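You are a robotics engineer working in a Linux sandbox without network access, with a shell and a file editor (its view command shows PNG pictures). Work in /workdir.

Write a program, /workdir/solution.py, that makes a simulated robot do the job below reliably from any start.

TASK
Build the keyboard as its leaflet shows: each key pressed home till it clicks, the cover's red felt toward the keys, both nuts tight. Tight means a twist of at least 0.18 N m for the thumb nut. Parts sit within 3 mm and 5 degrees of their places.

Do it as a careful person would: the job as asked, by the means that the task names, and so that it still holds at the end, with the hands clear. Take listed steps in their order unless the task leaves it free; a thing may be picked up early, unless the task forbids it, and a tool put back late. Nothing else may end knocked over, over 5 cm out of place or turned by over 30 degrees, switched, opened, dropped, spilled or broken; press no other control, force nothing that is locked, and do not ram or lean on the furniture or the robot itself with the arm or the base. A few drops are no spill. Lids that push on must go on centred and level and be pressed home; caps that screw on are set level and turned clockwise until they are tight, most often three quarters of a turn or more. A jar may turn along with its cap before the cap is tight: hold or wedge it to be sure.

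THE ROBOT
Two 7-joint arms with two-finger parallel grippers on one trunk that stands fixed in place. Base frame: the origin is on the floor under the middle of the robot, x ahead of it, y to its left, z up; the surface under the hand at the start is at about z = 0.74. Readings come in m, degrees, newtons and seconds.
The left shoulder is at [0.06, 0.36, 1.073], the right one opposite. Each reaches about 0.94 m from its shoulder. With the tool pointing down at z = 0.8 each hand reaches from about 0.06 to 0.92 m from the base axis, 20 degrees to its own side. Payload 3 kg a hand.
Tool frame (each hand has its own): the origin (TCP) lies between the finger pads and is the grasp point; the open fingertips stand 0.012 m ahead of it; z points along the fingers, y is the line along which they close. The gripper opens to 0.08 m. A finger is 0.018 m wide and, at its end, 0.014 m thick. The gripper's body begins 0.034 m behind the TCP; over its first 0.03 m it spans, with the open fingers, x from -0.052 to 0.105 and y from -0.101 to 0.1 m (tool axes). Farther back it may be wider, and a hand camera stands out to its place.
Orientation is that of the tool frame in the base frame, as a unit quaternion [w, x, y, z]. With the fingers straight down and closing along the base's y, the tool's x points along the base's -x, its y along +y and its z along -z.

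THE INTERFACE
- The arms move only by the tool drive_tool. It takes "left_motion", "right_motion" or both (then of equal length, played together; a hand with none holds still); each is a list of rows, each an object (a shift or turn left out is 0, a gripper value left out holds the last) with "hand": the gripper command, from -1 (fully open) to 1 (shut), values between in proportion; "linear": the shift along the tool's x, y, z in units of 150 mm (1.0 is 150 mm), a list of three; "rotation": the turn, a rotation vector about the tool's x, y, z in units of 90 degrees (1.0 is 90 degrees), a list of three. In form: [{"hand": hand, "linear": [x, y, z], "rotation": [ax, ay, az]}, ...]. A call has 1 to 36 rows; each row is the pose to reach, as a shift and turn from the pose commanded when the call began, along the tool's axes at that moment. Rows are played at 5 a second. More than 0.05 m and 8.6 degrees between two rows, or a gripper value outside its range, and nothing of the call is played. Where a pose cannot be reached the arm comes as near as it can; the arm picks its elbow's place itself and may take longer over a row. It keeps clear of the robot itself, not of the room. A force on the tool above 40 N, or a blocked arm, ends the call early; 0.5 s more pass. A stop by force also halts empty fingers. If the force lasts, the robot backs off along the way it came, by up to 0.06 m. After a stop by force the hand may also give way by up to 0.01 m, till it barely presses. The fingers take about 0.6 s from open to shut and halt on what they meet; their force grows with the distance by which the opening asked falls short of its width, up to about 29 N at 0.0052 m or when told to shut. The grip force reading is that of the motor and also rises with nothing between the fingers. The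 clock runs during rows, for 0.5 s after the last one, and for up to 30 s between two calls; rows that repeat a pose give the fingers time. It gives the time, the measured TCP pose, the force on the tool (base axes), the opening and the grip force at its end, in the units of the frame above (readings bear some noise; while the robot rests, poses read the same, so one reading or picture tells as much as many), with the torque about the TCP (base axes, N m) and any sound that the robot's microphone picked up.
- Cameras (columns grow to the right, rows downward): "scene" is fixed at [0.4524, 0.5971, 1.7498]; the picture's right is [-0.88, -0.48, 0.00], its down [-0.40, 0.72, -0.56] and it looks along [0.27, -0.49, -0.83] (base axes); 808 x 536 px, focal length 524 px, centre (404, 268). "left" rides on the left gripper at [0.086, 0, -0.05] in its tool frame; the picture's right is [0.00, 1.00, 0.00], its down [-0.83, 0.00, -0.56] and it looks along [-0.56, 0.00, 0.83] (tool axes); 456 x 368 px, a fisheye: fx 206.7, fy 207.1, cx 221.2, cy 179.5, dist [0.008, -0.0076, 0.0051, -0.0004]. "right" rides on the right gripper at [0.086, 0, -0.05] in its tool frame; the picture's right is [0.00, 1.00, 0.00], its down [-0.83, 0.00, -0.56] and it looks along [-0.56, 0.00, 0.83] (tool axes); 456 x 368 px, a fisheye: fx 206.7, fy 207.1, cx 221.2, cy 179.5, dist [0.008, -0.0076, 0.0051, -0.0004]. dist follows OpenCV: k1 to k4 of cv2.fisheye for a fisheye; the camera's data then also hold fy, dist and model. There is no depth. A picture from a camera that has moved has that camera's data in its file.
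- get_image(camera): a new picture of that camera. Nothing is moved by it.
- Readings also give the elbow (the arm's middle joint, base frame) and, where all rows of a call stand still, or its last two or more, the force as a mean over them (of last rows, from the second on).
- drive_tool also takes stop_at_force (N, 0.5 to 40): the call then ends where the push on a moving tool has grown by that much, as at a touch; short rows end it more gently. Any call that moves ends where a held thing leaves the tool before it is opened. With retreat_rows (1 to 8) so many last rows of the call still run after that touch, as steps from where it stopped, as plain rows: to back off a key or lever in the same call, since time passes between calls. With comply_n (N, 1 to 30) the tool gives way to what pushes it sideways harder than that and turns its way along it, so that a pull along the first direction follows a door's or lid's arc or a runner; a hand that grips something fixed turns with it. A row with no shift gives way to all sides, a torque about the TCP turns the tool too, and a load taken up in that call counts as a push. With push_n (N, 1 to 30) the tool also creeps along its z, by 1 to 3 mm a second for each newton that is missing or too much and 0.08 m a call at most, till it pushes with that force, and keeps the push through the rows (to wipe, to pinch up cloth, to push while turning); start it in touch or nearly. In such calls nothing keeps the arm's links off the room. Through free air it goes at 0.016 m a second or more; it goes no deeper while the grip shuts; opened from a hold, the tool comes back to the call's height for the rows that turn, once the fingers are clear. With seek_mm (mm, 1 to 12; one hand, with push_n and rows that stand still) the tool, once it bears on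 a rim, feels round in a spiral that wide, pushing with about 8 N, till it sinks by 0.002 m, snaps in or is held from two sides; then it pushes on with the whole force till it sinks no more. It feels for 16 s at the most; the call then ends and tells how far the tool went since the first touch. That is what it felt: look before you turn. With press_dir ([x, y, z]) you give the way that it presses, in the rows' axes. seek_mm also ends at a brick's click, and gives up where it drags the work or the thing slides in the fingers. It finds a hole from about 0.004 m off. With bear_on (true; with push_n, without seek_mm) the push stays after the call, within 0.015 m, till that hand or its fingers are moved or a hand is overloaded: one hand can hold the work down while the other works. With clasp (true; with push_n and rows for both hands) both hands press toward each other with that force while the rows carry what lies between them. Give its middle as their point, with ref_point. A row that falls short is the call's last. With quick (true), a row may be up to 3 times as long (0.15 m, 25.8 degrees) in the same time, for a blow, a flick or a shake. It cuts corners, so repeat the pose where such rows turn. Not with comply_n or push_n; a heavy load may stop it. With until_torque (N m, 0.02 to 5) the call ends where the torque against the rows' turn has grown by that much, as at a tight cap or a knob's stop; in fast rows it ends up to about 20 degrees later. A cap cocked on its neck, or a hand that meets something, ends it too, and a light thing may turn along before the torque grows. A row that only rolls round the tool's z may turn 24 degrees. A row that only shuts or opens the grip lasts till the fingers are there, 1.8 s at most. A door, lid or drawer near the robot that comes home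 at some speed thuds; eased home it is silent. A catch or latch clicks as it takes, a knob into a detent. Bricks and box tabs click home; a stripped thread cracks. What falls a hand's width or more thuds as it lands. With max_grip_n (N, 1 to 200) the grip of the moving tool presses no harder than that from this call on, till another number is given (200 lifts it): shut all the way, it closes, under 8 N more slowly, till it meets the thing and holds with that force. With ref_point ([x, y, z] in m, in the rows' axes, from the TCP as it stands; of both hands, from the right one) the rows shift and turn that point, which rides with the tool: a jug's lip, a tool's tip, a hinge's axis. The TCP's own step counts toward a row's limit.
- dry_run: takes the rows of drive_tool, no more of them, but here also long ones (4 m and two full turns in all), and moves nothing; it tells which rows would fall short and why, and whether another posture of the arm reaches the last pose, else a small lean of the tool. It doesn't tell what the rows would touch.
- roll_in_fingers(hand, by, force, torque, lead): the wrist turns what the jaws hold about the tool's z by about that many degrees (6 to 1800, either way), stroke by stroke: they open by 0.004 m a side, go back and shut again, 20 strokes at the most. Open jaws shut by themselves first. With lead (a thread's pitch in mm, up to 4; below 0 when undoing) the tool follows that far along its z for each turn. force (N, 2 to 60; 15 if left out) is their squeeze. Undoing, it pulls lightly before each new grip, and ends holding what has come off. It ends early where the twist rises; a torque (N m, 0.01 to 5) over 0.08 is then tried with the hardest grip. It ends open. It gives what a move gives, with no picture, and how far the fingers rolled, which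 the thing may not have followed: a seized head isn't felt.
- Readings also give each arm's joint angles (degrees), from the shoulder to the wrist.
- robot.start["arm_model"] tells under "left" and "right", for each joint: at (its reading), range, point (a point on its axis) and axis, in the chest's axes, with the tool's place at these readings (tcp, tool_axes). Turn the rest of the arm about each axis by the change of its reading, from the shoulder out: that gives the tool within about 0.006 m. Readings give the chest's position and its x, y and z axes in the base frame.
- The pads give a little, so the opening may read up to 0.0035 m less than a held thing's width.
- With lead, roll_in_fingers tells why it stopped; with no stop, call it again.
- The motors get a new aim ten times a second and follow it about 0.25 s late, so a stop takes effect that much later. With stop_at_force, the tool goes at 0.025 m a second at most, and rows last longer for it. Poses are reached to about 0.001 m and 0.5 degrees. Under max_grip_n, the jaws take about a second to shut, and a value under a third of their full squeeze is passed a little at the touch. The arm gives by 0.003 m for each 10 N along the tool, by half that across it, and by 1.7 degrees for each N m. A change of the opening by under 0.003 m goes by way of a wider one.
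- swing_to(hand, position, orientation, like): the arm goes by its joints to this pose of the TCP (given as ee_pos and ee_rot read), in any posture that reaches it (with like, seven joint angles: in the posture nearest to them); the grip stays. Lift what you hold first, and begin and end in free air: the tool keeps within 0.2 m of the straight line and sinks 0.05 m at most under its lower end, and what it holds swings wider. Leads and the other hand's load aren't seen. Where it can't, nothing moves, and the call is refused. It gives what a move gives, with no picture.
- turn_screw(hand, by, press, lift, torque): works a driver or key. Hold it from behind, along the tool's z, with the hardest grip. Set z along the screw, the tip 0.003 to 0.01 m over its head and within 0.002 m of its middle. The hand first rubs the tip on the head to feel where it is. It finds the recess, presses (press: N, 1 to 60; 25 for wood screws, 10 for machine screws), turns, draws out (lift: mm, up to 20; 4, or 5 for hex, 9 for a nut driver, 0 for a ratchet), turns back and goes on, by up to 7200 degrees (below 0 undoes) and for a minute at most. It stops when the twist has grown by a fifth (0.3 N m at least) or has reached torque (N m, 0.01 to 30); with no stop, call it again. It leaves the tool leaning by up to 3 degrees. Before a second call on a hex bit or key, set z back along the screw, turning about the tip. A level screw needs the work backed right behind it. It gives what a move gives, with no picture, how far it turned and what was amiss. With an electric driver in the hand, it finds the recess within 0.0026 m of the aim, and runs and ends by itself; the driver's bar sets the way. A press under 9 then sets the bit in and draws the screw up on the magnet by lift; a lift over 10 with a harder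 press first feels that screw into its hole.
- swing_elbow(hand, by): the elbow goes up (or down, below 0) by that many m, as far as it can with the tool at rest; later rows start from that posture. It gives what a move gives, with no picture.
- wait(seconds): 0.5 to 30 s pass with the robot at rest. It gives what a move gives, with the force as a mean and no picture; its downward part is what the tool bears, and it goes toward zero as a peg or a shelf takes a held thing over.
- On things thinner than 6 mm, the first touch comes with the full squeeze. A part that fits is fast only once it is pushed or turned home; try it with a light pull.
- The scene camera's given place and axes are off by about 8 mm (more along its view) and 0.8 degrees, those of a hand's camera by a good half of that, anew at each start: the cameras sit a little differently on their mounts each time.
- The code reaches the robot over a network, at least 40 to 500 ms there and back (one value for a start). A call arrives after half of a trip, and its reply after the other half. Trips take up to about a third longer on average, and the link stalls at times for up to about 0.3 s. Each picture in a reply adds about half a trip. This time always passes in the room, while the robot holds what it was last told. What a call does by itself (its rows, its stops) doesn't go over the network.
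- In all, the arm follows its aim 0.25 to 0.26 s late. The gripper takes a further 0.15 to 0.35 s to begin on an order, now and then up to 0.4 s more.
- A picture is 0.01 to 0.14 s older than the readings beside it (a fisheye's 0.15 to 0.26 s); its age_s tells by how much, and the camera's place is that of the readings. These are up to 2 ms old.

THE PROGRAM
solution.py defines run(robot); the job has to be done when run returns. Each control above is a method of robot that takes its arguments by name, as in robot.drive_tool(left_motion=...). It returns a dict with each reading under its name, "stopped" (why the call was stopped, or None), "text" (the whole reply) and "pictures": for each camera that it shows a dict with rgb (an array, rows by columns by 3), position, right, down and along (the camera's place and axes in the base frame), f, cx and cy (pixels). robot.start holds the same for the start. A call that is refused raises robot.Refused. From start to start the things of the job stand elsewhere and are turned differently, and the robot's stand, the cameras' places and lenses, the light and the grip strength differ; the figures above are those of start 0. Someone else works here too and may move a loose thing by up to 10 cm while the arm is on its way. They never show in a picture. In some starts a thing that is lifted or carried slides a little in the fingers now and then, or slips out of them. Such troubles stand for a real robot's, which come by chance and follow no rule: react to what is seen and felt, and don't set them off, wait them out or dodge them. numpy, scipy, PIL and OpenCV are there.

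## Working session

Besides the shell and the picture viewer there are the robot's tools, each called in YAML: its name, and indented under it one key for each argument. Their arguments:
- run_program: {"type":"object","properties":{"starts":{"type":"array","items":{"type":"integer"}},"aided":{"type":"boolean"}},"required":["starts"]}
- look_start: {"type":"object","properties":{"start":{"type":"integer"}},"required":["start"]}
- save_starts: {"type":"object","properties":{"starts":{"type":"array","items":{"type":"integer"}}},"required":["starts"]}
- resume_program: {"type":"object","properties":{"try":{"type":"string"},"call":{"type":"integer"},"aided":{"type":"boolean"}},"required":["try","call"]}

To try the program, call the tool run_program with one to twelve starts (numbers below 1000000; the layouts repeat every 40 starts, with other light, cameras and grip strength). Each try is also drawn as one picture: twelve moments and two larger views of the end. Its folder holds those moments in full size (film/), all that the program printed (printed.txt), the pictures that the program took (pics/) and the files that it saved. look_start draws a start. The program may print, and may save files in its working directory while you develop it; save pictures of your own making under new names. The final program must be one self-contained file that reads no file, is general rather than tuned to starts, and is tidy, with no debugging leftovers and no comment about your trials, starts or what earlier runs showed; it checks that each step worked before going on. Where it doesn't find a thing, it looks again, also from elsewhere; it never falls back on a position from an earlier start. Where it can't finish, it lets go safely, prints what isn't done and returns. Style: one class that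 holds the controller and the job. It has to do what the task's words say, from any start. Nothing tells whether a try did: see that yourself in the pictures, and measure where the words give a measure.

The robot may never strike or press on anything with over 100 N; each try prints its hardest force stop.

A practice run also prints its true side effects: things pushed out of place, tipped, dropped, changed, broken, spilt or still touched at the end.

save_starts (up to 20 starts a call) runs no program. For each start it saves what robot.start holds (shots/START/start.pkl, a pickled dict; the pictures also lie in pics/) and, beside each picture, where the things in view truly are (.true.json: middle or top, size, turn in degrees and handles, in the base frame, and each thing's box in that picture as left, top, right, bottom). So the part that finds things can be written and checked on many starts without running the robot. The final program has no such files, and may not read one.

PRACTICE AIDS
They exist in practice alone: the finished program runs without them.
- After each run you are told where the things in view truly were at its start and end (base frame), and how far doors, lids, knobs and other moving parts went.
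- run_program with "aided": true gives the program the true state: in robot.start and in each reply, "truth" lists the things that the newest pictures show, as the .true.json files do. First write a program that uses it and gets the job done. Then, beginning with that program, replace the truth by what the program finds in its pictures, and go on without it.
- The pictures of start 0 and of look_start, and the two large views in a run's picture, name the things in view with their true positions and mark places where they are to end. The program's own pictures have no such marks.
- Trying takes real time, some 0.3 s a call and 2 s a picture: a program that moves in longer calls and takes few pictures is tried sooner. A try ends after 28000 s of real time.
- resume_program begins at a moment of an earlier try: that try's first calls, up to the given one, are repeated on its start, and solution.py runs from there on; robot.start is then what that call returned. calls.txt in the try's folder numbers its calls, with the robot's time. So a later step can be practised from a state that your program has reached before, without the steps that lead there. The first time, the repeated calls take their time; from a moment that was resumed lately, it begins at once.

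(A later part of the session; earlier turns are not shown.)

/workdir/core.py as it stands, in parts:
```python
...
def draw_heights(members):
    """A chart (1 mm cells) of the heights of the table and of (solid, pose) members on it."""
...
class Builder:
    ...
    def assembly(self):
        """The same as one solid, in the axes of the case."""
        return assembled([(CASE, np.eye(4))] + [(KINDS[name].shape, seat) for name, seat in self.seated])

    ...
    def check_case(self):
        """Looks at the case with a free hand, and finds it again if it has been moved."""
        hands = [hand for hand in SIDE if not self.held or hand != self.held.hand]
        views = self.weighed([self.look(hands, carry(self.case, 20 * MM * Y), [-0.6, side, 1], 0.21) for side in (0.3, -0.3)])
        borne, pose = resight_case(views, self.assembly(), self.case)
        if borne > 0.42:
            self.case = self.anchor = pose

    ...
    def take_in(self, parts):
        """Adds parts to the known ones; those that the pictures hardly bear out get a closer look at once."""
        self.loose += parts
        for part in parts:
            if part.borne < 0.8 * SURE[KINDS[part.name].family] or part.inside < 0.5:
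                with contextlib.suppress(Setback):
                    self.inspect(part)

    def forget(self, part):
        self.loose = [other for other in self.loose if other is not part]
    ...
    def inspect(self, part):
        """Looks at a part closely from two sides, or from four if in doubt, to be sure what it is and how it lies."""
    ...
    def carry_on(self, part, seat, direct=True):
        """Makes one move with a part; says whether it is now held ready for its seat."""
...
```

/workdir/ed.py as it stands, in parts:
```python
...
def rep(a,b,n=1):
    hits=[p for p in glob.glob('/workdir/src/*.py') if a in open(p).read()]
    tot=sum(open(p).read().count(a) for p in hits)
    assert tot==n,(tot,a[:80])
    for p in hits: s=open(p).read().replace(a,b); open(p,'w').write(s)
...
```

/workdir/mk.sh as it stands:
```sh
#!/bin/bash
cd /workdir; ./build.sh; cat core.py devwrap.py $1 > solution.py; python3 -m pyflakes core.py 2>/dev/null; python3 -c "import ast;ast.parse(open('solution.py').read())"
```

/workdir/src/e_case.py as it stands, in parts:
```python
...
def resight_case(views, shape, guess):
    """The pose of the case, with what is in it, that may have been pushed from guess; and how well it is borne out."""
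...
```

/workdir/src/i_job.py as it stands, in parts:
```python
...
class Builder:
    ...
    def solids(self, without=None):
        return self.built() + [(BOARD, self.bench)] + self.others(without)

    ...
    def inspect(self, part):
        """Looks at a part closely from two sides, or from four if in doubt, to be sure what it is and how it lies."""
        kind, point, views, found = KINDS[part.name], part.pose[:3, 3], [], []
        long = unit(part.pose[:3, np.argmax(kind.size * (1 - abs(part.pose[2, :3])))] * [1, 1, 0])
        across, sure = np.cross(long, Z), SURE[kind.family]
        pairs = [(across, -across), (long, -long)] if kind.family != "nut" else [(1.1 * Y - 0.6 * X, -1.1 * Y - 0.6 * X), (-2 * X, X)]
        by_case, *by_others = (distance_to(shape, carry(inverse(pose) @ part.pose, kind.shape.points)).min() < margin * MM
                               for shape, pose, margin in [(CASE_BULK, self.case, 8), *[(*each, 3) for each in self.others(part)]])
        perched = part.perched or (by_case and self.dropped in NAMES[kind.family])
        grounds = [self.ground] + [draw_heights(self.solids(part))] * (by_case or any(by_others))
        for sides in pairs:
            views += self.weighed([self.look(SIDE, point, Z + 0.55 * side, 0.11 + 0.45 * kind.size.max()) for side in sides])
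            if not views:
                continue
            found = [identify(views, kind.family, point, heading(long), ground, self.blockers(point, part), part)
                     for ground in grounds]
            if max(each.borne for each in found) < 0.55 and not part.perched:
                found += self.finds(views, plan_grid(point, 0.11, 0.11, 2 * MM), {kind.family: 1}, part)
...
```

```bash
cd /workdir && cat ed.py && python3 - <<'E'
import re
p='src/i_job.py'; s=open(p).read()
s=s.replace("grounds = [self.ground] + [draw_heights(self.solids(part))] * (by_case or any(by_others))","grounds = [self.ground, draw_heights(self.solids(part))] if by_case or any(by_others) else [self.ground]")
open(p,'w').write(s)
E
cut -c1-220 mock/0/log.txt | grep -v -E ' \. |picture' | tail -n 42 | head -n 30; cut -c1-200 mock/18/log.txt | grep -v -E ' \. |picture' | tail -n 36 | head -n 16
```

```text
import glob,sys
def rep(a,b,n=1):
    hits=[p for p in glob.glob('/workdir/src/*.py') if a in open(p).read()]
    tot=sum(open(p).read().count(a) for p in hits)
    assert tot==n,(tot,a[:80])
    for p in hits: s=open(p).read().replace(a,b); open(p,'w').write(s)
def func(name,text):
    """replace a whole function/method by name"""
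    import re
    for p in glob.glob('/workdir/src/*.py'):
        L=open(p).read().split('\n')
        for i,l in enumerate(L):
            m=re.match(r'( *)def '+name+r'\(',l)
            if m and len(m[1]) in (0,4):
                j=i+1
                while j<len(L) and (not L[j].strip() or L[j].startswith(m[1]+' ')): j+=1
                while not L[j-1].strip(): j-=1
                if not text.strip():
                    while j<len(L) and not L[j].strip(): j+=1
                L[i:j]=text.strip('\n').split('\n') if text.strip() else []; open(p,'w').write('\n'.join(L)); return
    raise KeyError(name)
  114.1 #130  pick <right-notch key [800.  234.  761.1   0.    0.   18. ] sc 1.09 b 0.79 in 0.98 ar 0.00 ld 0.05 riv bo0.76 le1.04 no0.88 | d [0.  0.  0.1] yaw 0 tilt 0/0> <move left [795.2 235.8 777. ] yaw 18 lean 0 op 
  117.0 #133   confirm = [ 0.1 -0.1 -0.1 -0.  -0.  -0. ]  
  123.6 #139   fit_held  0.78 [ 0.  -0.   0.1  0.  -0.1  0. ] | d [ 0.   0.  55.1] yaw 0 tilt 0/0
  123.6 #139  lower_in [ 0.  82.2  9.   0.   0.   0. ]
  128.9 #144   fit_held  0.91 [-0.  -0.   0.1  0.  -0.   0. ] | d [ -83.3 -117.1   38. ] yaw 9 tilt 0/0
  128.9 #144   sight_seat = None [ 0.   0.1 -0.  -0.  -0.  -0. ] 
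  135.3 #146  lower_in = 0.0000  
  137.5 #148  press right-notch key [ 0.  82.2  9.   0.   0.   0. ] 7
  143.5 #152  press = -0.0003  
  143.5 #152 do_step both-notch key [ 0.  58.8  9.   0.   0.   0. ]
  143.5 #152  inspect <both-notch key [864.3 -55.1 761.   -0.   -0.  -48.4] sc 1.00 b 0.75 in 0.81 ar 0.00 ld 0.05 riv no0.53 ri0.79 le0.74 | d [ 9.3 -1.1  0. ] yaw 32 tilt 0/0>
  152.6 #161   found <both-notch key [829.7 -58.4 761.    0.    0.  -80. ] sc 0.99 b 0.70 in 0.97 ar 0.00 ld 0.05 riv no0.51 le0.78 ri0.73 | d [-25.3  -4.4   0. ] yaw -0 tilt 0/0>
  152.6 #161  inspect = None <both-notch key [829.7 -58.4 761.    0.    0.  -80. ] sc 0.99 b 0.70 in 0.97 ar 0.00 ld 0.05 riv no0.51 le0.78 ri0.73 | d [-25.3  -4.4   0. ] yaw -0 tilt 0/0> cpu 6
  152.6 #161  nudge <both-notch key [829.7 -58.4 761.    0.    0.  -80. ] sc 0.99 b 0.70 in 0.97 ar 0.00 ld 0.05 riv no0.51 le0.78 ri0.73 | d [-25.3  -4.4   0. ] yaw -0 tilt 0/0>
  152.6 #161  SETBACK in nudge: no way to get at the both-notch key
  152.6 #161  recover no way to get at the both-notch key
  152.6 #161   look_for_missing 
  152.6 #161  inspect <both-notch key [829.7 -58.4 761.    0.    0.  -80. ] sc 0.99 b 0.70 in 0.97 ar 0.00 ld 0.05 riv no0.51 le0.78 ri0.73 | d [-25.3  -4.4   0. ] yaw -0 tilt 0/0>
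  152.6 #161   CRASH Traceback (most recent call last):
  File "/workdir/solution.py", line 2344, in run
    try: DEV(b) if 'DEV' in globals() else b.build()
                                           ~~~~~~~^^
  File "/workdir/solution.py", line 2254, in build
    self.do_step(name, seat)
    ~~~~~~~~~~~~^^^^^^^^^^^^
  File "/workdir/solution.py", line 2319, in g
    try: r=f(*a,**k)
           ~^^^^^^^^
  File "/workdir/solution.py", line 2233, in do_step
    part = self.next_part(name)
  296.3 #317  pick <right-notch key [619.7 298.6 761.    0.    0.   90. ] sc 1.20 b 0.78 in 0.90 ar 0.00 ld 0.15 riv bo0.85 le1.20 no0.92 | d [ 24.7 121.6   0. ] yaw 93 tilt 0/0> <move left [616.6 294
  299.0 #320   confirm = [ 0.1 -0.2 -0.  -0.  -0.   0. ]  
  305.6 #326   fit_held  0.84 [ 0.  -0.   0.1 -0.   0.1  0. ] | d [ 24.7 121.6  55.1] yaw 93 tilt 0/0
  305.6 #326  lower_in [ 0.  11.8  9.   0.   0.   0. ]
  311.3 #331   fit_held  0.64 [ 0.  -0.   0.   0.   0.2  0. ] | d [132.9  32.4  38. ] yaw -116 tilt 0/0
  311.3 #331   sight_seat = None [ 0.  0.  0.  0. -0. -0.] 
  315.9 #333  lower_in = 0.0062  
  318.1 #335  press right-notch key [ 0.  11.8  9.   0.   0.   0. ] 7
  322.7 #339  press = 0.0111  
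  322.7 #339  recover the right-notch key is not home
  329.2 #348   look_for_missing 
  329.2 #348  inspect <right-notch key [659.8  -9.5 786.1   0.   -0.    0. ] PERCHED sc 0.00 b 0.00 in 0.80 ar 0.00 ld 0.00 riv  | d [132.8  32.5  25.1] yaw -116 tilt 0/0>
  329.2 #348   CRASH Traceback (most recent call last):
  File "/workdir/solution.py", line 2344, in run
    try: DEV(b) if 'DEV' in globals() else b.build()
                                           ~~~~~~~^^
```

```bash
cd /workdir && cat src/h_plan.py
```

```text
# ---------------------------------------------------------------- grips and what to do with them

PITCHES = [0] + [sign * pitch for pitch in (8, 16, 24, 31, 38, 43, 48, 58) for sign in (1, -1)]
DEPTHS = {"white": (4.2, 5.5, 10, 14), "black": (5, 10, 14.5, 16.5, 28), "cover": (8,), "nut": (6.5, 9.5)}
LEAST_ROOM, RELEASE, HOME = 1.2 * MM, 7 * MM, 1.4 * MM
LONGEST_PUSH, PUSH_GAP = 55 * MM, 4 * MM
MANNERS = {"push": 1, "tip": 2, "drag": 3.5}    # the ways to move a part without gripping it, and their costs
TWISTS = (25, -25, 45, -45, 60, -60)

# How a part may be set down on its way, and how far from that it may lean and still fall into it.
RESTS = {"white": [(np.eye(4), 0), (turn(Y, -90), 0)],
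         "black": [(np.eye(4), 0), (np.eye(4), 14), (turn(X, 90), 0)],
         "cover": [(np.eye(4), 0)],
         "nut": [(np.eye(4), 0), (np.eye(4), 16), (turn(Y, 90), 0), (turn(Y, 90), 8)]}


@functools.cache
def grips_of(name):
    """All grips of a kind of part: the tool's pose in the part's axes, and how good each is."""
    kind, found = KINDS[name], []
    pad = box(np.linspace(-9, 9, 13), [0], np.linspace(-7, 12.4, 14))
    for axis, sides, place, size in kind.holds:
        width = size @ axis
        for side, flip, pitch, depth in itertools.product(sides, (1, -1), PITCHES, DEPTHS[kind.family]):
            pose = np.eye(4)
            pose[:3, :3] = np.array([np.cross(flip * axis, -side), flip * axis, -side]).T
            pose = pose @ turn(Y, pitch)
            offsets = carry(pose, pad)
            level = offsets @ side - (offsets @ side).min()
            touching = level <= depth * MM
            pose[:3, 3] = (place - offsets[touching].mean(axis=0)
                           + side * (abs(size @ side) / 2 - depth * MM + level[touching].mean()))
            lever = np.linalg.norm((place - kind.middle) * (1 - axis) * (1 - abs(side)))
            cost = (lever / (0.2 * kind.size.max()) + abs(pitch) / 40 + 12 / touching.sum() + (depth < 5)
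                    + 2 * (width > 0.07))
            # A black key lies square in the fingers only where they reach below its tapered top.
            shallow = depth - 18 * abs(np.sin(np.radians(pitch)))
            square = {"white": lever < 26 * MM, "black": depth + shallow > 25.5}.get(kind.family, True)
            final = square and side[2] > 0.9 and abs(pitch) < 35 and width < 0.07
            # To turn a part, both edges of a finger must meet it, and so low that it does not topple.
            deep = shallow > max(1.5, (abs(size @ side) - 0.8 * kind.size @ axis) / MM)
            found.append((pose, width, cost, place, final, deep))
    pose, width, cost, place, final, deep = map(np.array, zip(*found))
    keep = np.concatenate([room_from(kind.shape, np.eye(4), pose[i:i + 100], width[i:i + 100] + 2 * MM) > 0
                           for i in range(0, len(pose), 100)])
    return Record(pose=pose[keep], width=width[keep], cost=cost[keep], place=place[keep], final=final[keep],
                  deep=deep[keep])


def alike_poses(name, pose):
    """The poses in which a part would look and fit the same."""
    if name == "nut":
        level = pose @ turn(Z, heading(pose[2, :2]))
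        return [level @ turn(Z, spin) for spin in range(0, 180, 15)]
    return [pose]


def way_out(chart, hand, tool, opening, shape, pose, load=None):
    """The shift that takes the hand well clear of a part and of all else, also with a load; or None."""
    shares = np.array([0.05, 0.1, 0.2, 0.35, 0.5, 0.75, 1])
    for length, wanted, slant in itertools.product((55 * MM, 44 * MM), (14 * MM, 5 * MM), (0, 0.2, 0.45, 0.8)):
        offset = unit(Z - slant * chart.case[:3, 0]) * length
        tools = np.array([shift(offset * share) @ tool for share in shares])
        if ((room(chart, tools, opening) > np.maximum(LEAST_ROOM, wanted * shares ** 2)).all()
                and arm_strain(hand, tools).max() < np.inf and room_from(shape, pose, tools, opening).min() > 0
                and (load is None or lifts_freely(chart, place_points(np.array([tool, *tools]), load)))):
            return offset
    return None


def lifts_freely(chart, points):
    """Whether a load's points, place by place on their way up, run into nothing."""
    above = (points[..., 2] - height_at(chart.heights, points)).min(axis=1)
    return above.min() > min(above[0], 0) - 3 * MM and stand_distance(chart.case, points[1:]).min() > 2 * MM


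def pick_options(scene, name, pose, twists=(0,)):
    """The ways to grip a part where it lies, cheapest first.

    With a twist, the fingers come down askew and turn the part into line as they shut.
    """
    kind, grips, options = KINDS[name], grips_of(name), []
    for alike, twist in itertools.product(alike_poses(name, pose), twists):
        tools = alike @ grips.pose
        steep = tools[:, 2, 2] < (-0.95 if abs(twist) > 50 else -0.45)
        index = np.flatnonzero((abs(tools[:, 2, 1]) < 0.62) & steep & (grips.deep | (not twist)))
        tools, pivots = tools[index], carry(alike, grips.place[index])
        slope = np.arcsin(tools[:, 2, 1])
        excess = np.clip(slope, -0.17, 0.17) - slope
        change = np.tile(np.eye(4), (len(index), 1, 1))
        change[:, :3, :3] = turn(Z, twist)[:3, :3] @ Rotation.from_rotvec(
            unit(np.cross(tools[:, :3, 1], Z)) * excess[:, None]).as_matrix()
        change[:, :3, 3] = pivots - np.einsum("nij,nj->ni", change[:, :3, :3], pivots)
        tools = change @ tools
        strains = {hand: arm_strain(hand, tools) for hand in SIDE}
        waiting = np.minimum(*strains.values()) < np.inf
        for spare, penalty in ((80 * MM, 3),) if twist else ((16 * MM, 0), (10 * MM, 0.3), (5.5 * MM, 1)):
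            chosen = np.flatnonzero(waiting)
            openings = np.minimum(grips.width[index[chosen]] + spare, OPEN)
            free = room(scene.chart, tools[chosen], openings) > LEAST_ROOM
            if twist:
                free[free] = room_from(kind.shape, alike, tools[chosen[free]], OPEN) > 2 * MM
            waiting[chosen[free]] = False
            for i, opening in zip(chosen[free], openings[free]):
                if twist and not sweeps_freely(scene.chart, kind, alike, pivots[i], twist):
                    continue
                cost = grips.cost[index[i]] + penalty + abs(twist) / 30 + 4 * abs(excess[i]) + 1 + tools[i, 2, 2]
                options += [Record(hand=hand, index=index[i], tool=tools[i], opening=opening, part=alike,
                                   twist=twist, square=not twist and abs(excess[i]) < 0.04, cost=cost + strain[i])
                            for hand, strain in strains.items()
                            if strain[i] < np.inf]
    return sorted(options, key=lambda option: option.cost)


def sweeps_freely(chart, kind, pose, pivot, twist):
    swings = np.array([shift(pivot) @ turn(Z, twist * share) @ shift(-pivot) @ pose for share in (0.25, 0.5, 0.75, 1)])
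    points = place_points(swings, kind.shape.points)
    return (points[..., 2] - height_at(chart.heights, points)).min() > -4 * MM


def release_height(chart, tools, widths):
    """How far above its seat a part must be let go for the fingers to stay off its neighbours."""
    return np.maximum(0.6 * MM - np.minimum(*(room(chart, tools, widths + s) for s in (0, RELEASE + MM))), 0)


def seat_options(scene, name, seat, grips, widths):
    """For each hand, the cost of seating a part with each grip, and the turn of a round part."""
    spins = range(0, 360, 15) if name == "nut" else [0]
    highest = {"nut": 0, "cover": 12, "black key": 15}.get(name, 6.5) * MM
    costs = {hand: [] for hand in SIDE}
    for spin in spins:
        tools = seat @ turn(Z, spin) @ grips
        lift = release_height(scene.chart, tools, widths)
        for hand in SIDE:
            strain = np.maximum(arm_strain(hand, tools), arm_strain(hand, shift(35 * MM * Z) @ tools))
            if name == "nut":
                strain = strain + np.minimum(sum(arm_strain(hand, seat @ turn(Z, spin + s) @ grips) for s in (30, -30)), 5)
            costs[hand].append(np.where(lift <= highest, strain + lift / (8 * MM), np.inf))
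    return {hand: (np.min(cost, axis=0), np.array(spins)[np.argmin(cost, axis=0)]) for hand, cost in costs.items()}


def free_spots(scene, near, radius):
    """Level, empty places to set a part down, the handiest first."""
    chart = scene.chart
    spots = carry(chart.case, plan_grid(np.array([-0.14, 0.02, 0]), 0.18, 0.45, 20 * MM).reshape(-1, 3))
    around = np.vstack([drum(0, 0, radius / MM * share, [0], sides=40) for share in np.linspace(0.1, 1, 8)])
    heights = height_at(chart.wide, spots[:, None] + around)
    spots[:, 2] = height_at(chart.heights, spots)
    level = (heights.max(axis=1) < spots[:, 2] + MM) & (heights.min(axis=1) > spots[:, 2] - MM) & (spots[:, 2] < BOARD_Z + MM)
    spots = spots[level]
    costs = (np.linalg.norm(spots - near, axis=1) / 0.3
             + np.min([abs(np.linalg.norm((spots - s)[:, :2], axis=1) - 0.57) for s in SHOULDERS.values()], axis=0) / 0.08)
    for place in chart.unsure:
        costs += 3 * (np.linalg.norm(spots - place, axis=1) < radius + 0.06)
    chosen = []
    for spot in spots[np.argsort(costs)]:
        if len(chosen) < 6 and all(np.linalg.norm(spot - other) > 0.08 for other in chosen):
            chosen.append(spot)
    return chosen


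def set_down_options(scene, name, hand, rest, slack, grips, widths, near):
    """Poses in which a part can come to rest on a face, and for each grip the tool's pose and cost."""
    kind = KINDS[name]
    corners = carry(rest, kind.shape.corners)
    lying, radius = shift(-corners[:, 2].min() * Z) @ rest, np.linalg.norm(corners[:, :2], axis=1).max()
    holds = []
    for grip in grips:
        tool = rest @ grip
        eased = turn(tool[:3, 1], -slack * np.sign(tool[2, 0])) @ rest
        holds.append(shift(-carry(eased, kind.shape.corners)[:, 2].min() * Z) @ eased @ grip)
    places = np.array([shift(spot) @ turn(Z, yaw) for spot in free_spots(scene, near, max(radius + 6 * MM, 0.04))
                       for yaw in range(0, 360, 30)]).reshape(-1, 4, 4)
    tools = (places[:, None] @ np.array(holds)).reshape(-1, 4, 4)
    costs = arm_strain(hand, tools) + 1 + tools[:, 2, 2] + np.linalg.norm(tools[:, :3, 3] - near, axis=1) / 0.3
    chosen = np.flatnonzero(costs < np.inf)
    openings = np.minimum(np.tile(widths, len(places))[chosen] + 10 * MM, OPEN)
    costs[chosen[room(scene.chart, tools[chosen], openings) < LEAST_ROOM]] = np.inf
    return places @ lying, tools.reshape(-1, len(grips), 4, 4), costs.reshape(-1, len(grips))


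def moves_toward(scene, name, pose, seat, rests, twists=(0,), direct=True):
    """Yields moves that bring a part nearer to its seat, the best first.

    A move is a pick with a goal: the seat itself, or a place from where the part can go on,
    resting in one of the ways that come earlier in rests.
    """
    grips, options = grips_of(name), pick_options(scene, name, pose, twists)
    final = [option for option in options if direct and option.square and grips.final[option.index]]
    if final:
        index = sorted({option.index for option in final})
        seating = seat_options(scene, name, seat, grips.pose[index], grips.width[index])
        costs = [option.cost + seating[option.hand][0][index.index(option.index)] for option in final]
        for i in np.argsort(costs)[:8]:
            if costs[i] < np.inf:
                option = final[i]
                spin = seating[option.hand][1][index.index(option.index)]
                yield Record(**{**vars(option), "cost": costs[i]}, goal=None, carries=1,
                             release=seat @ turn(Z, spin) @ grips.pose[option.index])
    for count, (rest, slack) in enumerate(rests):
        held, candidates, found = rest @ grips.pose, [], []
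        fitting = (held[:, 2, 2] < -0.45) & (abs(held[:, 2, 1]) < 0.2) & (abs(held[:, 2, 0]) * 45 >= slack)
        for hand in SIDE:
            usable = {option.index: option for option in options[::-1] if option.hand == hand and fitting[option.index]}
            usable = sorted(usable.values(), key=lambda option: option.cost + 2 * held[option.index, 2, 2])[:30]
            if usable:
                index = [option.index for option in usable]
                goals, tools, costs = set_down_options(scene, name, hand, rest, slack, grips.pose[index],
                                                       grips.width[index], pose[:3, 3])
                costs = costs + [option.cost for option in usable]
                candidates += [Record(**{**vars(usable[row.argmin()]), "cost": row.min()}, goal=goal, release=tool[row.argmin()])
                               for goal, tool, row in zip(goals, tools, costs) if row.min() < np.inf]
        earlier = [other for other in rests[:count] if not np.allclose(other[0], rest)]
        for move in sorted(candidates, key=lambda candidate: candidate.cost)[:12]:
            onward = next(moves_toward(scene, name, move.goal, seat, earlier), None)
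            if onward:
                move.cost, move.carries = move.cost + onward.cost, onward.carries + 1
                found.append(move)
            if len(found) == (3 if scene.thorough else 1):
                break
        yield from sorted(found, key=lambda move: move.cost)


def good_moves(scene, name, pose, seat, direct=True):
    """Yields the moves that the hand can also get to and away from, the best first."""
    for twists in ((0,), TWISTS):
        for move in moves_toward(scene, name, pose, seat, RESTS[KINDS[name].family], twists, direct):
            load = carry(inverse(grips_of(name).pose[move.index]), KINDS[name].shape.points)
            move.lift = way_out(scene.chart, move.hand, move.tool, move.opening, KINDS[name].shape, move.part, load)
            if move.lift is not None:
                yield move


# ---------------------------------------------------------------- pushing a part to where it can be gripped

def pushes_of(chart, kind, pose):
    """Yields pushes against a part's ends and sides, and drags on its top, each with the pose that should come of it."""
    points, middle = carry(pose, kind.shape.points), carry(pose, kind.middle)
    long = unit(pose[:3, 0] * [1, 1, 0]) if kind.family != "nut" else chart.case[:3, 0]
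    half, foot = np.ptp(points @ long) / 2, points[:, 2].min()
    across, ends = np.cross(Z, long), (0,) if kind.family == "nut" else (0, half - 12 * MM, 12 * MM - half)
    choices = [(manner, sign * long, 0, (30, 55, 90, 140, 200)) for manner in ("push", "drag") for sign in (1, -1)]
    choices += [("push", sign * across, end, (18, 30, 45)) for sign in (1, -1) for end in ends]
    tall = np.ptp(points[:, 2]) > 1.6 * np.ptp(points @ across)
    choices += [("tip" if tall else "drag", sign * across, 0, (25, 45)) for sign in (1, -1)]
    for manner, way, end, lengths in choices:
        aside = np.cross(Z, way)
        faces = points[abs((points - middle - end * long) @ aside) < 14 * MM]
        faces = faces[faces @ way < (faces @ way).min() + 2 * MM]
        contact, start = (faces.min(axis=0) + faces.max(axis=0)) / 2 * [1, 1, 0] + faces[:, 2].max() * Z, pose
        if manner == "drag":
            contact = middle * [1, 1, 0] + top_of(assembled([(kind.shape, pose)]), middle[None])[0] * Z
        elif manner == "tip":
            edge = (middle + way * np.ptp(points @ way) / 2) * [1, 1, 0] + foot * Z
            start = shift(edge - 25 * MM * way) @ turn(aside, 90) @ shift(-edge) @ pose
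        elif tall and abs(way @ long) < 0.5:
            contact[2] = foot + 11.5 * MM
        for length in np.array(lengths) * MM:
            if end:
                pivot = middle - 0.42 * half ** 2 / end * long
                degrees = np.degrees(np.arctan(length / ((pivot - contact) @ aside)))
                steps = [shift(pivot) @ turn(Z, degrees * s) @ shift(-pivot) @ pose for s in np.linspace(0, 1, 8)]
            else:
                steps = [shift(way * length * s) @ (start if length * s > 24 * MM else pose) for s in np.linspace(0, 1, 8)]
            swept = place_points(np.array(steps), kind.shape.points)
            clearance = (swept[..., 2] - height_at(chart.heights, swept)).min(axis=1)
            if clearance.min() < min(clearance[0], 0) - 3 * MM:
                break
            yield Record(manner=manner, way=way, contact=contact, length=length, outcome=steps[-1])


@functools.cache
def pusher_poses(on_top):
    """Tool poses and openings that put a fingertip before a top edge at the origin, to push along x; or on it."""
    found = []
    for yaw, skew, pitch, side in itertools.product(range(0, 360, 90), (0, 13, -13), PITCHES[:-2], (0, 1, -1)):
        tool, opening = turn(Z, yaw + skew) @ POINTING_DOWN @ turn(Y, pitch), abs(side) * OPEN
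        tips = carry(tool, np.vstack([(FINGER_POINTS + opening / 2 * Y) * [1, s, 1] for s in (1, -1) if s * side >= 0]))
        cost = abs(pitch) / 40 + abs(skew) / 10 + abs(side)
        if on_top:
            found.append((shift(2 * MM * Z - tips[tips[:, 2] < tips[:, 2].min() + 0.1 * MM].mean(axis=0)) @ tool, opening, cost))
        for dip, offset in () if on_top else itertools.product((9, 5), (0, 6, -6)):
            low = tips[tips[:, 2] < tips[:, 2].min() + (dip + 1) * MM]
            tip = [low[:, 0].max(), low[low[:, 0] > low[:, 0].max() - 4 * MM, 1].mean(), low[:, 2].min()]
            found.append((shift(np.array([-PUSH_GAP / MM, offset, -dip]) * MM - tip) @ tool, opening,
                          cost + (dip < 6) + abs(offset) / 8))
    return [np.array(column) for column in zip(*found)]


def place_pusher(chart, kind, pose, push):
    """Gives a push the best hand, opening and starting pose; says whether there is any."""
    tools, openings, costs = pusher_poses(push.manner == "drag")
    tools = shift(push.contact) @ turn(Z, heading(push.way)) @ tools
    push.stroke = push.way * (min(push.length, LONGEST_PUSH) + PUSH_GAP)
    strains = {hand: np.maximum(arm_strain(hand, tools), arm_strain(hand, shift(push.stroke) @ tools)) for hand in SIDE}
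    costs = costs + np.minimum(*strains.values())
    palm_free = stand_distance(chart.case, place_points(tools, np.vstack(HAND_BODY))).min(axis=1) > 0
    for order in np.array_split(np.argsort(np.where(palm_free, costs, np.inf))[:np.sum(palm_free & (costs < np.inf))], 8):
        for share in (0, 1, 0.75, 0.5, 0.25):
            order = order[room(chart, shift(push.stroke * share) @ tools[order], openings[order]) > LEAST_ROOM]
        order = order[room_from(kind.shape, pose, shift(PUSH_GAP * push.way) @ tools[order], openings[order]) > -2 * MM]
        for i in order[:12]:
            push.hand, push.tool, push.opening = min(SIDE, key=lambda hand: strains[hand][i]), tools[i], openings[i]
            push.lift = way_out(chart, push.hand, push.tool, push.opening, kind.shape, pose)
            if push.lift is not None:
                return True
    return False


def best_push(scene, name, pose):
    """The first of a few short pushes after which a part should be free to grip, or None."""
    kind, chart, waiting, tried = KINDS[name], scene.chart, [], []

    def offer(start, earlier):
        for push in pushes_of(chart, kind, start):
            push.start, push.series = start, earlier + [push]
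            push.rank = (sum(MANNERS[each.manner] + each.length / 0.12 for each in push.series)
                         + 6 * ramp(carry(inverse(chart.case), push.outcome[:3, 3])[0], 0.05, 0.19))
            waiting.append(push)
        waiting.sort(key=lambda push: -push.rank)

    offer(pose, [])
    while waiting and len(tried) < 45:
        push = waiting.pop()
        known = any(np.less(gap(push.outcome, other), (10 * MM, 6)).all() for other in tried)
        if not known and place_pusher(chart, kind, push.start, push):
            tried.append(push.outcome)
            outcome = settle(kind, push.outcome, chart.heights)
            if len(pick_options(scene, name, outcome, (0, 45, -45))) >= 4:
                return push.series[0]
            if len(push.series) < 3:
                offer(outcome, push.series)
    return None
```

```bash
cd /workdir && python3 - <<'E'
from ed import *
rep("""                self.inspect(part)
                self.carry_on(part, seat, direct=False)
            except""","""                if not part.inspected:
                    self.inspect(part)
                self.carry_on(part, seat, direct=False)
                if any(other is part for other in self.loose):
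                    self.inspect(part)
            except""")
rep("""        borne, pose = resight_case(views, self.assembly(), self.case)
""","""        borne, pose = resight_case(views, self.assembly(), self.case) if views else (0, None)
""")
E
cat src/c_kit.py; cat src/e_case.py; export OMP_NUM_THREADS=1 OPENBLAS_NUM_THREADS=1; ./mk.sh; (timeout 1500 python3 mock.py 6 > /tmp/m6.txt 2>&1 &) ; (timeout 1500 python3 mock.py 1 0.002 > /tmp/m1.txt 2>&1 &)
```

```text
# ---------------------------------------------------------------- the kit, the bench and the hand

def ring(x, y, z, radius):
    points = drum(x, y, radius, [z], sides=12)
    return np.vstack([points, points[:1]])


def rectangle(xs, ys, z):
    return box(xs, ys, [z])[[0, 1, 3, 2, 0]]


def part_kind(family, shade, shape, holds, holes=()):
    """A kind of part. holes are places and normals. A hold is the axis along which the fingers
    close, the sides that they may come from, and the middle and size of the block they grip."""
    low, high = shape.corners.min(axis=0), shape.corners.max(axis=0)
    grid = np.array(list(itertools.product(*np.linspace(low, high, 24).T)))
    return Record(family=family, shade=shade, shape=shape, size=high - low,
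                  middle=grid[distance_to(shape, grid) < 1e-6].mean(axis=0),
                  holes=[(np.array(place) * MM, normal) for place, normal in holes],
                  holds=[(axis, sides, np.array(place) * MM, np.array(size) * MM)
                         for axis, sides, place, size in holds])


def white_key(left_notch, right_notch):
    tail = (-11 + 6.25 * right_notch, 11 - 6.25 * left_notch)
    middle, width = sum(tail) / 2, tail[1] - tail[0]
    places = [(x, middle, width) for x in (-4, 14, 32, 48)] + [(-32, 0, 22), (-49, 0, 22)]
    return part_kind(
        "white", "light", solid(box((-60, -18), (-11, 11), (-9, 9)), box((-19, 60), tail, (-9, 9))),
        holds=[(axis, (side, -side), (x, y, 0), (0, w, 18))
               for axis, side in ((Y, Z), (Z, Y)) for x, y, w in places],
        holes=[((-40, 0, -9), -Z), ((40, middle, -9), -Z)])


def black_key():
    raised = np.vstack([box((-38.3, 22.5), (-5.9, 5.9), [2.6]), box((-32, 22.5), (-4.8, 4.8), [14.5])])
    return part_kind(
        "black", "dark", solid(box((-38.3, 38.5), (-5.9, 5.9), (-15, 2.7)), raised),
        holds=[(axis, (side, -side), (x, 0, 0), (0, 11, 30))
               for axis, side in ((Y, Z), (Z, Y)) for x in (-4, -21, 12)]
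        + [(X, (Y, -Y), (0, 0, z), (77, 12, 0)) for z in (-6, -2, -10)]
        + [(X, (Z, -Z), (0, y, -6), (77, 0, 18)) for y in (0, -4, 4)])


def cover():
    return part_kind(
        "cover", "dark", solid(box((-24, 24), (-95.5, 95.5), (-5, 5)), prints=[ring(8, y, 5, 3) for y in STUDS]),
        holds=[(X, (Z,), (0, y, 0), (48, 0, 10)) for y in (23.5, 0, -25, 50, -45, 82, -66)],
        holes=[((8, y, 5), Z) for y in STUDS])


def thumb_nut():
    shape = solid(drum(0, 0, 12.8, (-1.5, 6.5)), drum(0, 0, 6.5, (-6.5, -1.4), sides=16),
                  prints=[ring(0, 0, z, 2.5) for z in (6.5, -6.5)])
    shape.mirrors = True
    return part_kind("nut", "shiny", shape, holds=[(Y, (Z, -Z), (x, 0, 2.5), (0, 25, 8)) for x in (0, -3, 3)]
                     + [(Y, (X, -X), (0, 0, 2.5), (0, 25, 0))], holes=[((0, 0, 6.5), Z), ((0, 0, -6.5), -Z)])


def pin(x, y):
    return np.vstack([drum(x, y, 2.3, (-1, 6.4), sides=8), drum(x, y, 1.1, [9.4], sides=8)])


PALM = np.vstack([box((-16, 19), (-98, 98), [-35]), box((-26, 26), (-102, 102), [-75]),
                  box((-32, 32), (-102, 102), (-100, -128))])
HAND_BODY = [PALM, box((-52, -20), (-18, 18), (-85, -45)), drum(0, 0, 55, (-290, -128), sides=8),
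             np.vstack([box([x], (-16, 16), [z]) for x, z in ((101, -54), (79, -66), (115, -76), (93, -90))])]


def fingers(opening_mm):
    """Both fingers' pieces, in the tool frame like the body with its camera and wrist."""
    pieces = []
    for side in (-1, 1):
        inner, step, tip, knuckle = side * (opening_mm / 2 + np.array([0, 3, 14, 26]))
        pieces += [box((-9, 9), (inner, tip), (-7, 12.4)),
                   np.vstack([box((-9, 9), (step, tip), [-6]), box((-11, 11), (step, knuckle), (-28, -35))])]
    return pieces


@functools.cache
def hand_in_view(opening_mm):
    return solid(PALM, *fingers(opening_mm), spacing=1)


STUDS = (70.5, -70.5)
WHITE_ROW = [(82.25 - 23.5 * i, notch) for i, notch in enumerate(
    ["right", "both", "left", "right", "both", "both", "left", "no"])]
BLACK_ROW = (70.5, 0, -47, 47, -23.5)
KINDS = {"right-notch key": white_key(0, 1), "both-notch key": white_key(1, 1),
         "left-notch key": white_key(1, 0), "no-notch key": white_key(0, 0),
         "black key": black_key(), "cover": cover(), "nut": thumb_nut()}

# The leaflet's steps in their order: each a kind of part and its seat in the case. Of the five keys of
# the third picture, the plain one goes in before its neighbour, so that the fingers can take it out again
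# if it lies the wrong way round.
STEPS = ([(f"{notch}-notch key", shift(np.array([0, y, 9]) * MM)) for y, notch in WHITE_ROW[:6] + WHITE_ROW[:5:-1]]
         + [("black key", shift(np.array([21.5, y, 15]) * MM)) for y in BLACK_ROW]
         + [("cover", shift(np.array([70, 0, 23.5]) * MM))]
         + [("nut", shift(np.array([78, y, 34.5]) * MM)) for y in STUDS])

PIN_PLACES = np.array(
    [(0, y) + place[:2] / MM for y, notch in WHITE_ROW for place, _ in KINDS[f"{notch}-notch key"].holes]
    + [(x, y) for y in BLACK_ROW for x in (-0.5, 51.5)])
CASE_PIECES = [box((-65.8, 94), (-106, 150), (-14, -0.3)), box((-65.8, 94), (95.7, 150), (-14, 8)),
               box((-65.8, 94), (-106, -95.7), (-14, 8)), box((61.8, 94), (-95.5, 95.5), (-14, 17.8)),
               *[drum(78, y, 2.7, (17, 39), sides=8) for y in STUDS]]
CASE = solid(*CASE_PIECES, *[pin(x, y) for x, y in PIN_PLACES],
             prints=[rectangle((41, 55), ys, 8.6) for ys in ((103.5, 120.7), (125.3, 142.5))]
             + [rectangle((-60.8, 89.5), (99, 147), 8.6), box([-60], (-95.5, 95.5), [-0.2])])

# The bench, in the axes of the case: the board under it and the leaflet stand behind it.
TABLE_Z, BOARD_Z, CASE_Z = 0.74, 0.752, 0.766
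BOARD = solid(box((-161, 179.5), (-368.7, 411.3), (-26, -14)))
LEDGE_X, LEDGE_Z = 189 * MM, (55 * MM, 77 * MM)
BRACKETS = [box((189, 380), (y - 9, y + 9), (-26, 60)) for y in (-569, -179, 221, 611)]
STAND = solid(np.vstack([box([x], (-578, 620), [z]) for x, z in ((189, 55), (189, 77), (355, 336), (380, 55))]),
              *BRACKETS, spacing=1)
FURNITURE = solid(box((-161, 179.5), (-368.7, 411.3), (-26, -14)), *BRACKETS, spacing=1)
TABLE_TOP = ((-0.40, 0.26), (-0.555, 0.595))
CASE_BULK = solid(*CASE_PIECES, box((-43, 55), (-88, 88), (-1, 9.5)), spacing=1)


# ---------------------------------------------------------------- the case and the cameras' mounts

def plan_grid(middle, half_x, half_y, cell):
    """Points (rows along x, columns along y) on a level rectangle."""
    xs, ys = (np.arange(-round(h / cell), round(h / cell) + 1) * cell for h in (half_x, half_y))
    return np.dstack([*np.meshgrid(xs, ys, indexing="ij"), np.zeros((len(xs), len(ys)))]) + middle


def spot_case(view, middle, half_x, half_y):
    """Where the case's brass pins and red rim fit a picture best, and how well (up to 1)."""
    red, green, blue = np.log(view.rgb + 8).transpose(2, 0, 1)
    free = cv2.resize(view.free, red.shape[::-1])
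    brass = cv2.morphologyEx(np.minimum(red, green + 0.15) - blue, cv2.MORPH_TOPHAT, np.ones((13, 13)))
    cues = np.dstack([np.clip(brass / 0.3 - 0.3, 0, 1),
                      np.clip((red - green - 0.15) / 0.15, 0, 1) * (green < blue + 0.2)]) * free[..., None]
    cell = 2 * MM
    grid = plan_grid(middle + 4 * MM * Z, half_x + 0.17, half_y + 0.17, cell)
    seen = cv2.GaussianBlur(sample(cues.astype(np.float32), project(view, grid)), (0, 0), 1)
    best = Record(score=-1)
    for yaw in range(-26, 27, 2):
        x, y, _ = (plan_grid(np.zeros(3), 0.17, 0.17, cell) @ turn(Z, yaw)[:3, :3] / MM).transpose(2, 0, 1)
        bed = (abs(x) < 60) & (abs(y) < 95)
        panel = (abs(x - 15) < 75) & (abs(y - 123) < 24)
        rim = (x > -68) & (x < 94) & (y > -108) & (y < 151) & ~bed & ~panel & ((x < 0) | (abs(y) > 95))
        pins = np.any([np.hypot(x - a, y - b) < 3 for a, b in PIN_PLACES], axis=0)
        score = sum(cv2.matchTemplate(seen[..., i].copy(), (mark / mark.sum() - bed / bed.sum()).astype(np.float32),
                                      cv2.TM_CCORR) * weight for i, mark, weight in ((0, pins, 1.0), (1, rim, 0.4)))
        row, column = np.unravel_index(score.argmax(), score.shape)
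        if score.max() > best.score:
            place = grid[row + len(x) // 2, column + len(x) // 2] - 4 * MM * Z
            best = Record(score=score.max(), pose=shift(place) @ turn(Z, yaw))
    return best


def sight_case(view, guess):
    """The case's pose in a picture from a camera that may sit well off its given place."""
    start = spot_case(view, guess[:3, 3], 0.03, 0.03).pose
    toward = unit(view.pose[:3, 3] - start[:3, 3]) * MM
    poses = [fit([view], CASE, shift(toward * d) @ start, (15, 15, 15, 2, 2, 2), (6, 5, 4, 3, 3, 2, 1.5))
             for d in (-10, 0, 10)]
    return max(((support([view], CASE, pose)[0], pose) for pose in poses), key=lambda found: found[0])


def resight_case(views, shape, guess):
    """The pose of the case, with what is in it, that may have been pushed from guess; and how well it is borne out."""
    starts = [guess] + [spot_case(view, guess[:3, 3], 0.11, 0.11).pose for view in views]
    nudges = [shift(MM * np.array([x, y, 0])) @ turn(Z, yaw) for x, y, yaw in itertools.product((0, 6, -6), (0, 12, -12), (0, 3, -3))]
    found = []
    for nudge, start in itertools.product(nudges, starts):
        pose = fit(views, shape, start @ nudge, (8, 8, 0.25, 0.2, 0.2, 3), (8, 6, 4, 3, 2, 1.5))
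        found.append((support(views, shape, pose)[0], pose))
        if found[-1][0] > 0.5:
            break
    return max(found, key=lambda each: each[0])


def solve_mounts(sightings, case):
    """The case's pose and each camera's offset from its given pose.

    A sighting holds a hand, its camera's given pose, and the case's pose as that camera saw it.
    """
    def small(values):
        return shift(values[:3] * MM) @ turn(values[3:])

    def unpack(values):
        return case @ small(values[:6]), {"left": small(values[6:12]), "right": small(values[12:])}

    def misses(values):
        pose, mounts = unpack(values)
        rows = [[(pose[2, 3] - CASE_Z) / (0.7 * MM)], pose[:2, 2] / 0.001,
                values[6:] / np.tile([5, 5, 8, 0.5, 0.5, 0.5], 2)]
        for hand, given, seen in sightings:
            error = inverse(pose) @ given @ mounts[hand] @ seen
            rows += [error[:3, 3] / (0.7 * MM), turn_of(error) / 0.3]
        return np.concatenate(rows)

    return unpack(least_squares(misses, np.zeros(18), loss="soft_l1", f_scale=2).x)
```

```bash
cd /workdir && cat src/g_reach.py; sleep 400; tail -n 3 mock/6/log.txt mock/1/log.txt | cut -c1-200; cat /tmp/m6.txt /tmp/m1.txt
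```

```text
# ---------------------------------------------------------------- where a hand can go

SIDE = {"left": 1, "right": -1}
SHOULDERS = {hand: np.array([0.06, 0.36 * side, 1.073]) for hand, side in SIDE.items()}
POINTING_DOWN = turn(Y, 180)
OPEN = 80 * MM
EYE = np.array([86, 0, -50]) * MM
DETOURS = ((0, 0), (0.84, 0), (0.84, 0.05), (0.88, 0.05), (0.82, 0.12), (0.92, 0.12), (1.0, 0.2))    # up to, and back by
CHART_CORNER, CHART_CELLS = np.array([0.15, -0.85]), (1050, 1700)
BODY_POINTS = np.vstack([solid(*HAND_BODY, spacing=12 * MM).points, *HAND_BODY,
                         box([1], range(-96, 97, 12), [-35])])
FINGER_POINTS = np.vstack([solid(*fingers(0)[2:], spacing=5 * MM).points, *fingers(0)[2:],
                           box((-4, 4), (5, 9), [12.4])])


def wrist_of(hand, tools):
    """Where the wrist joint lies for tool poses (n x 4 x 4), with the elbow upright."""
    along = tools[:, :3, 2]
    flange = tools[:, :3, 3] - 0.2072 * along - SHOULDERS[hand]
    return flange - 0.088 * unit(flange - along * np.sum(flange * along, axis=1, keepdims=True))


def arm_strain(hand, tools):
    """How awkward tool poses are for an arm: 0 at ease, infinite out of reach."""
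    wrist, along = wrist_of(hand, tools), tools[:, :3, 2]
    span = np.linalg.norm(wrist, axis=1)
    forearm = np.arcsin(wrist[:, 2] / span) - np.arccos(np.clip((span ** 2 + 0.0476) / (0.7856 * span), -1, 1))
    bend = wrap(np.degrees(forearm - np.arctan2(along[:, 2], np.sum(along * unit(wrist * [1, 1, 0]), axis=1))) - 12)
    roll = abs(wrist_roll(hand, tools))
    strain = (ramp(span, 0.68, 0.715) + 2 * ramp(bend, 20, -25) + ramp(roll, 100, 150)
              + ramp(-SIDE[hand] * tools[:, 1, 3], 0, 0.25))
    possible = (span < 0.716) & (span > 0.25) & (bend > -26) & (roll < 152)
    return np.where(possible & (wrist[:, 2] + SHOULDERS[hand][2] > CASE_Z + 0.08), strain, np.inf)


def upright_yaw(tools):
    """The heading of tools once their lean is taken out; 0 with the camera toward the robot."""
    x, z = tools[..., :3, 0], tools[..., :3, 2]
    level = x[..., :2] + z[..., :2] * x[..., 2:] / (1 - z[..., 2:])
    return np.degrees(np.arctan2(-level[..., 1], -level[..., 0]))


def wrist_roll(hand, tools):
    """The last joint's angle from the middle of its range, as a turn about the vertical."""
    offset = tools[..., :3, 3] - 0.2 * tools[..., :3, 2] - SHOULDERS[hand]
    return wrap(upright_yaw(tools) - np.degrees(np.arctan2(offset[..., 1], offset[..., 0])) + 45 * SIDE[hand])


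def between(hand, start, end, shares):
    """Tool poses on the way from one to another, turning the way that the wrist allows."""
    leans = [turn_of(turn_onto(-Z, pose[:3, 2])) for pose in (start, end)]
    first, sweep = upright_yaw(start), wrap(upright_yaw(end) - upright_yaw(start))
    sweep += 360 * round((wrist_roll(hand, end) - wrist_roll(hand, start) - sweep) / 360)
    return np.array([shift(start[:3, 3] + s * (end[:3, 3] - start[:3, 3])) @ turn(leans[0] + s * (leans[1] - leans[0]))
                     @ turn(Z, first + s * sweep) @ POINTING_DOWN for s in shares])


def draw_heights(members):
    """A chart (1 mm cells) of the heights of the table and of (solid, pose) members on it."""
    heights = np.full(CHART_CELLS, TABLE_Z, np.float32)
    for shape, pose in members:
        if not np.array_equal(getattr(shape, "drawn_at", None), pose):
            placed = assembled([(shape, pose)])
            low, high = (np.clip((end(placed.corners[:, :2], axis=0) - CHART_CORNER) / MM + more, 0, CHART_CELLS).astype(int)
                         for end, more in ((np.min, 0), (np.max, 2)))
            cells = np.dstack(np.mgrid[low[0]:high[0], low[1]:high[1]]) * MM + CHART_CORNER
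            shape.drawn_at, shape.area = pose.copy(), np.s_[low[0]:high[0], low[1]:high[1]]
            shape.drawn = np.array([top_of(placed, row) for row in cells]).reshape(cells.shape[:2])
        heights[shape.area] = np.maximum(heights[shape.area], shape.drawn)
    return heights


def height_at(heights, points):
    cells = np.clip(((points[..., :2] - CHART_CORNER) / MM + 0.5).astype(int), 0, np.array(CHART_CELLS) - 1)
    return heights[cells[..., 0], cells[..., 1]]


def make_chart(heights, case, unsure=()):
    """What the hand must keep off: heights, also widened, and the places where something unseen may lie."""
    near, wide = (cv2.dilate(heights, cv2.getStructuringElement(cv2.MORPH_ELLIPSE, (n, n))) for n in (3, 15))
    return Record(heights=heights, near=near, wide=wide, case=case, unsure=unsure)


def stand_distance(case, points):
    """How far points are from the ledge and the leaflets that lean back over it."""
    x = (points - case[:3, 3]) @ case[:3, 0] - LEDGE_X
    z = points[..., 2] - case[2, 3]
    return np.maximum(np.maximum(-x, LEDGE_Z[0] - z), (z - LEDGE_Z[1]) * 0.54 - x * 0.84)


def place_points(tools, points):
    return points @ tools[:, :3, :3].transpose(0, 2, 1) + tools[:, None, :3, 3]


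def hand_points(tools, opening):
    """Points on the fingers and on the body of the hand, for each tool pose."""
    finger = place_points(tools, FINGER_POINTS * [1, 0, 1])
    aside = (FINGER_POINTS[:, 1] + np.reshape(opening, (-1, 1)) / 2)[..., None] * tools[:, None, :3, 1]
    return np.hstack([finger + aside, finger - aside]), place_points(tools, BODY_POINTS)


def room(chart, tools, opening, load=None):
    """How far the hand, and the points of its load, stay above or off everything at tool poses."""
    finger, body = hand_points(tools, opening)
    groups = [(finger, chart.near, 0), (body, chart.wide, 2 * MM)]
    if load is not None:
        groups.append((place_points(tools, load), chart.near, 0))
    return np.min([np.minimum(points[..., 2] - height_at(heights, points), stand_distance(chart.case, points))
                   .min(axis=1, initial=1) - margin for points, heights, margin in groups], axis=0)


def room_from(shape, pose, tools, opening):
    """How far the hand stays off one solid."""
    points = np.hstack(hand_points(inverse(pose) @ tools, opening))
    return distance_to(shape, points.reshape(-1, 3)).reshape(points.shape[:2]).min(axis=1, initial=1)


def way_points(hand, start, end, cell=12 * MM):
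    distance, degrees = gap(start, end)
    count = 2 + int(max(distance / cell, degrees / 6, abs(wrist_roll(hand, end) - wrist_roll(hand, start)) / 6))
    return between(hand, start, end, np.linspace(0, 1, count))


def find_route(chart, hand, start, end, opening, load=None):
    """Corners of a free way between two tool poses, or None."""
    def raised(pose, height, back):
        local = carry(inverse(chart.case), pose[:3, 3])
        return shift(max(height - pose[2, 3], 0) * Z - np.clip(local[0], 0, back) * chart.case[:3, 0]) @ pose

    at_ends = room(chart, np.array([start, end]), opening, load).min() - 2 * MM
    coarse = Record(**{**vars(chart), "near": chart.wide})
    for margin, staged, (height, back) in itertools.product((8 * MM, 3 * MM), (False, True), DETOURS):
        out, down = ([pose, *staged * [raised(pose, 0, back)], raised(pose, height, back)] for pose in (start, end))
        corners = out + down[::-1]
        legs = [way_points(hand, a, b) for a, b in zip(corners, corners[1:])]
        middle = legs[len(legs) // 2][slice(None) if height else slice(1, -1)]
        if (room(coarse, middle, opening, load).min(initial=1) >= margin + 2 * MM
                and room(chart, np.concatenate(legs), opening, load).min() >= np.clip(at_ends, -5 * MM, margin)):
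            return [b for a, b in zip(corners, corners[1:]) if not np.allclose(a, b)] or [end]
    return None


@functools.cache
def camera_stances(distance):
    """Tool poses that have the origin in the upper part of the picture, and how awkward each is."""
    found = []
    for yaw, pitch, ahead, aside in itertools.product(range(0, 360, 15), (0, 12, -12, 24, -24), (26, 10), (0, 22, -22)):
        look = (turn(Y, -ahead) @ turn(X, aside))[:3, 2]
        found.append((turn(Z, yaw) @ POINTING_DOWN @ turn(Y, pitch) @ shift(-EYE - distance * look),
                      abs(pitch) / 40 + abs(aside) / 40))
    return [np.array(column) for column in zip(*found)]


def view_options(chart, hand, start, point, toward, distance, yaw=None):
    """Yields costs and tool poses for looking at a point from about the direction toward."""
    tools, costs = camera_stances(distance)
    tools = shift(point) @ tools
    eyes = place_points(tools, EYE[None])[:, 0]
    costs = (costs + arm_strain(hand, tools) + np.degrees(np.arccos(np.clip(unit(eyes - point) @ unit(toward), -1, 1))) / 12
             + abs(wrist_roll(hand, tools) - wrist_roll(hand, start)) / 120
             + (0 if yaw is None else abs(wrap(upright_yaw(tools) - yaw)) / 20))
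    for i in np.argsort(costs)[:300]:
        sight = point + np.outer(np.linspace(0.15, 1, 20), eyes[i] - point)
        if (costs[i] < np.inf and room(chart, tools[[i]], OPEN)[0] > 18 * MM and stand_distance(chart.case, sight).min() > 8 * MM
                and (sight[:, 2] > height_at(chart.wide, sight)).all()):
            yield costs[i], tools[i]
==> mock/6/log.txt <==
  874.7 #751     . r 12 ['stop_at_force'] [ 617.8 -204.7  780.3] yaw 60 lean 0 F [0, 0, 0] M 0 w 11.6 j5 0  STOP force
  875.4 #752     . r 1 [] [ 617.8 -204.7  780.3] yaw 60 lean 0 F [0, 0, 0] M 0 w 21.6 j5 0  
  876.9 #753     . r 5 ['quick'] [ 617.8 -204.7  835.3] yaw 60 lean 0 F [0, 0, 0] M 0 w 21.6 j5 0  

==> mock/1/log.txt <==
  496.5 #575   picture
  498.4 #577   . l 7 ['quick'] [640.1  22.5 891. ] yaw -15 lean 0 F [0, 0, 0] M 0 w 80.0 j5 0  
  498.4 #579   picture
```

```bash
cd /workdir && sleep 330; tail -n 2 mock/6/log.txt mock/1/log.txt | cut -c1-200; cat /tmp/m6.txt /tmp/m1.txt; grep -E "do_step|lower_in =|SETBACK" mock/6/log.txt | tail -n 20 | cut -c1-150
```

```text
==> mock/6/log.txt <==
 1939.3 #1500     . r 1 [] [ 617.8 -204.7  780.3] yaw 60 lean 0 F [0, 0, 0] M 0 w 21.6 j5 0  
 1940.8 #1501     . r 5 ['quick'] [ 617.8 -204.7  835.3] yaw 60 lean 0 F [0, 0, 0] M 0 w 21.6 j5 0  

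==> mock/1/log.txt <==
  899.9 #1148     . r 7 ['quick'] [510.   83.6 908.7] yaw 0 lean 0 F [0, 0, 0] M 0 w 80.0 j5 0  
  899.9 #1150     picture
  326.5 #336 do_step no-notch key [  0.  -82.2   9.    0.    0.    0. ]
  382.6 #389  lower_in = -0.0000  cpu 3
  390.8 #395 do_step left-notch key [  0.  -58.8   9.    0.    0.    0. ]
  417.1 #421  lower_in = 0.0062  cpu 3
  430.9 #431 do_step black key [21.5 70.5 15.   0.   0.   0. ]
  563.7 #532  SETBACK in lower_in: the black key does not go into its place
  661.6 #600  SETBACK in lower_in: the black key does not go into its place
  758.7 #668  SETBACK in lower_in: the black key does not go into its place
  855.4 #736  SETBACK in lower_in: the black key does not go into its place
  952.1 #804  SETBACK in lower_in: the black key does not go into its place
 1049.0 #872  SETBACK in lower_in: the black key does not go into its place
 1145.7 #940  SETBACK in lower_in: the black key does not go into its place
 1242.4 #1008  SETBACK in lower_in: the black key does not go into its place
 1339.1 #1076  SETBACK in lower_in: the black key does not go into its place
 1435.8 #1144  SETBACK in lower_in: the black key does not go into its place
 1532.5 #1212  SETBACK in lower_in: the black key does not go into its place
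 1629.4 #1280  SETBACK in lower_in: the black key does not go into its place
 1726.1 #1348  SETBACK in lower_in: the black key does not go into its place
 1822.6 #1416  SETBACK in lower_in: the black key does not go into its place
 1919.3 #1484  SETBACK in lower_in: the black key does not go into its place
```

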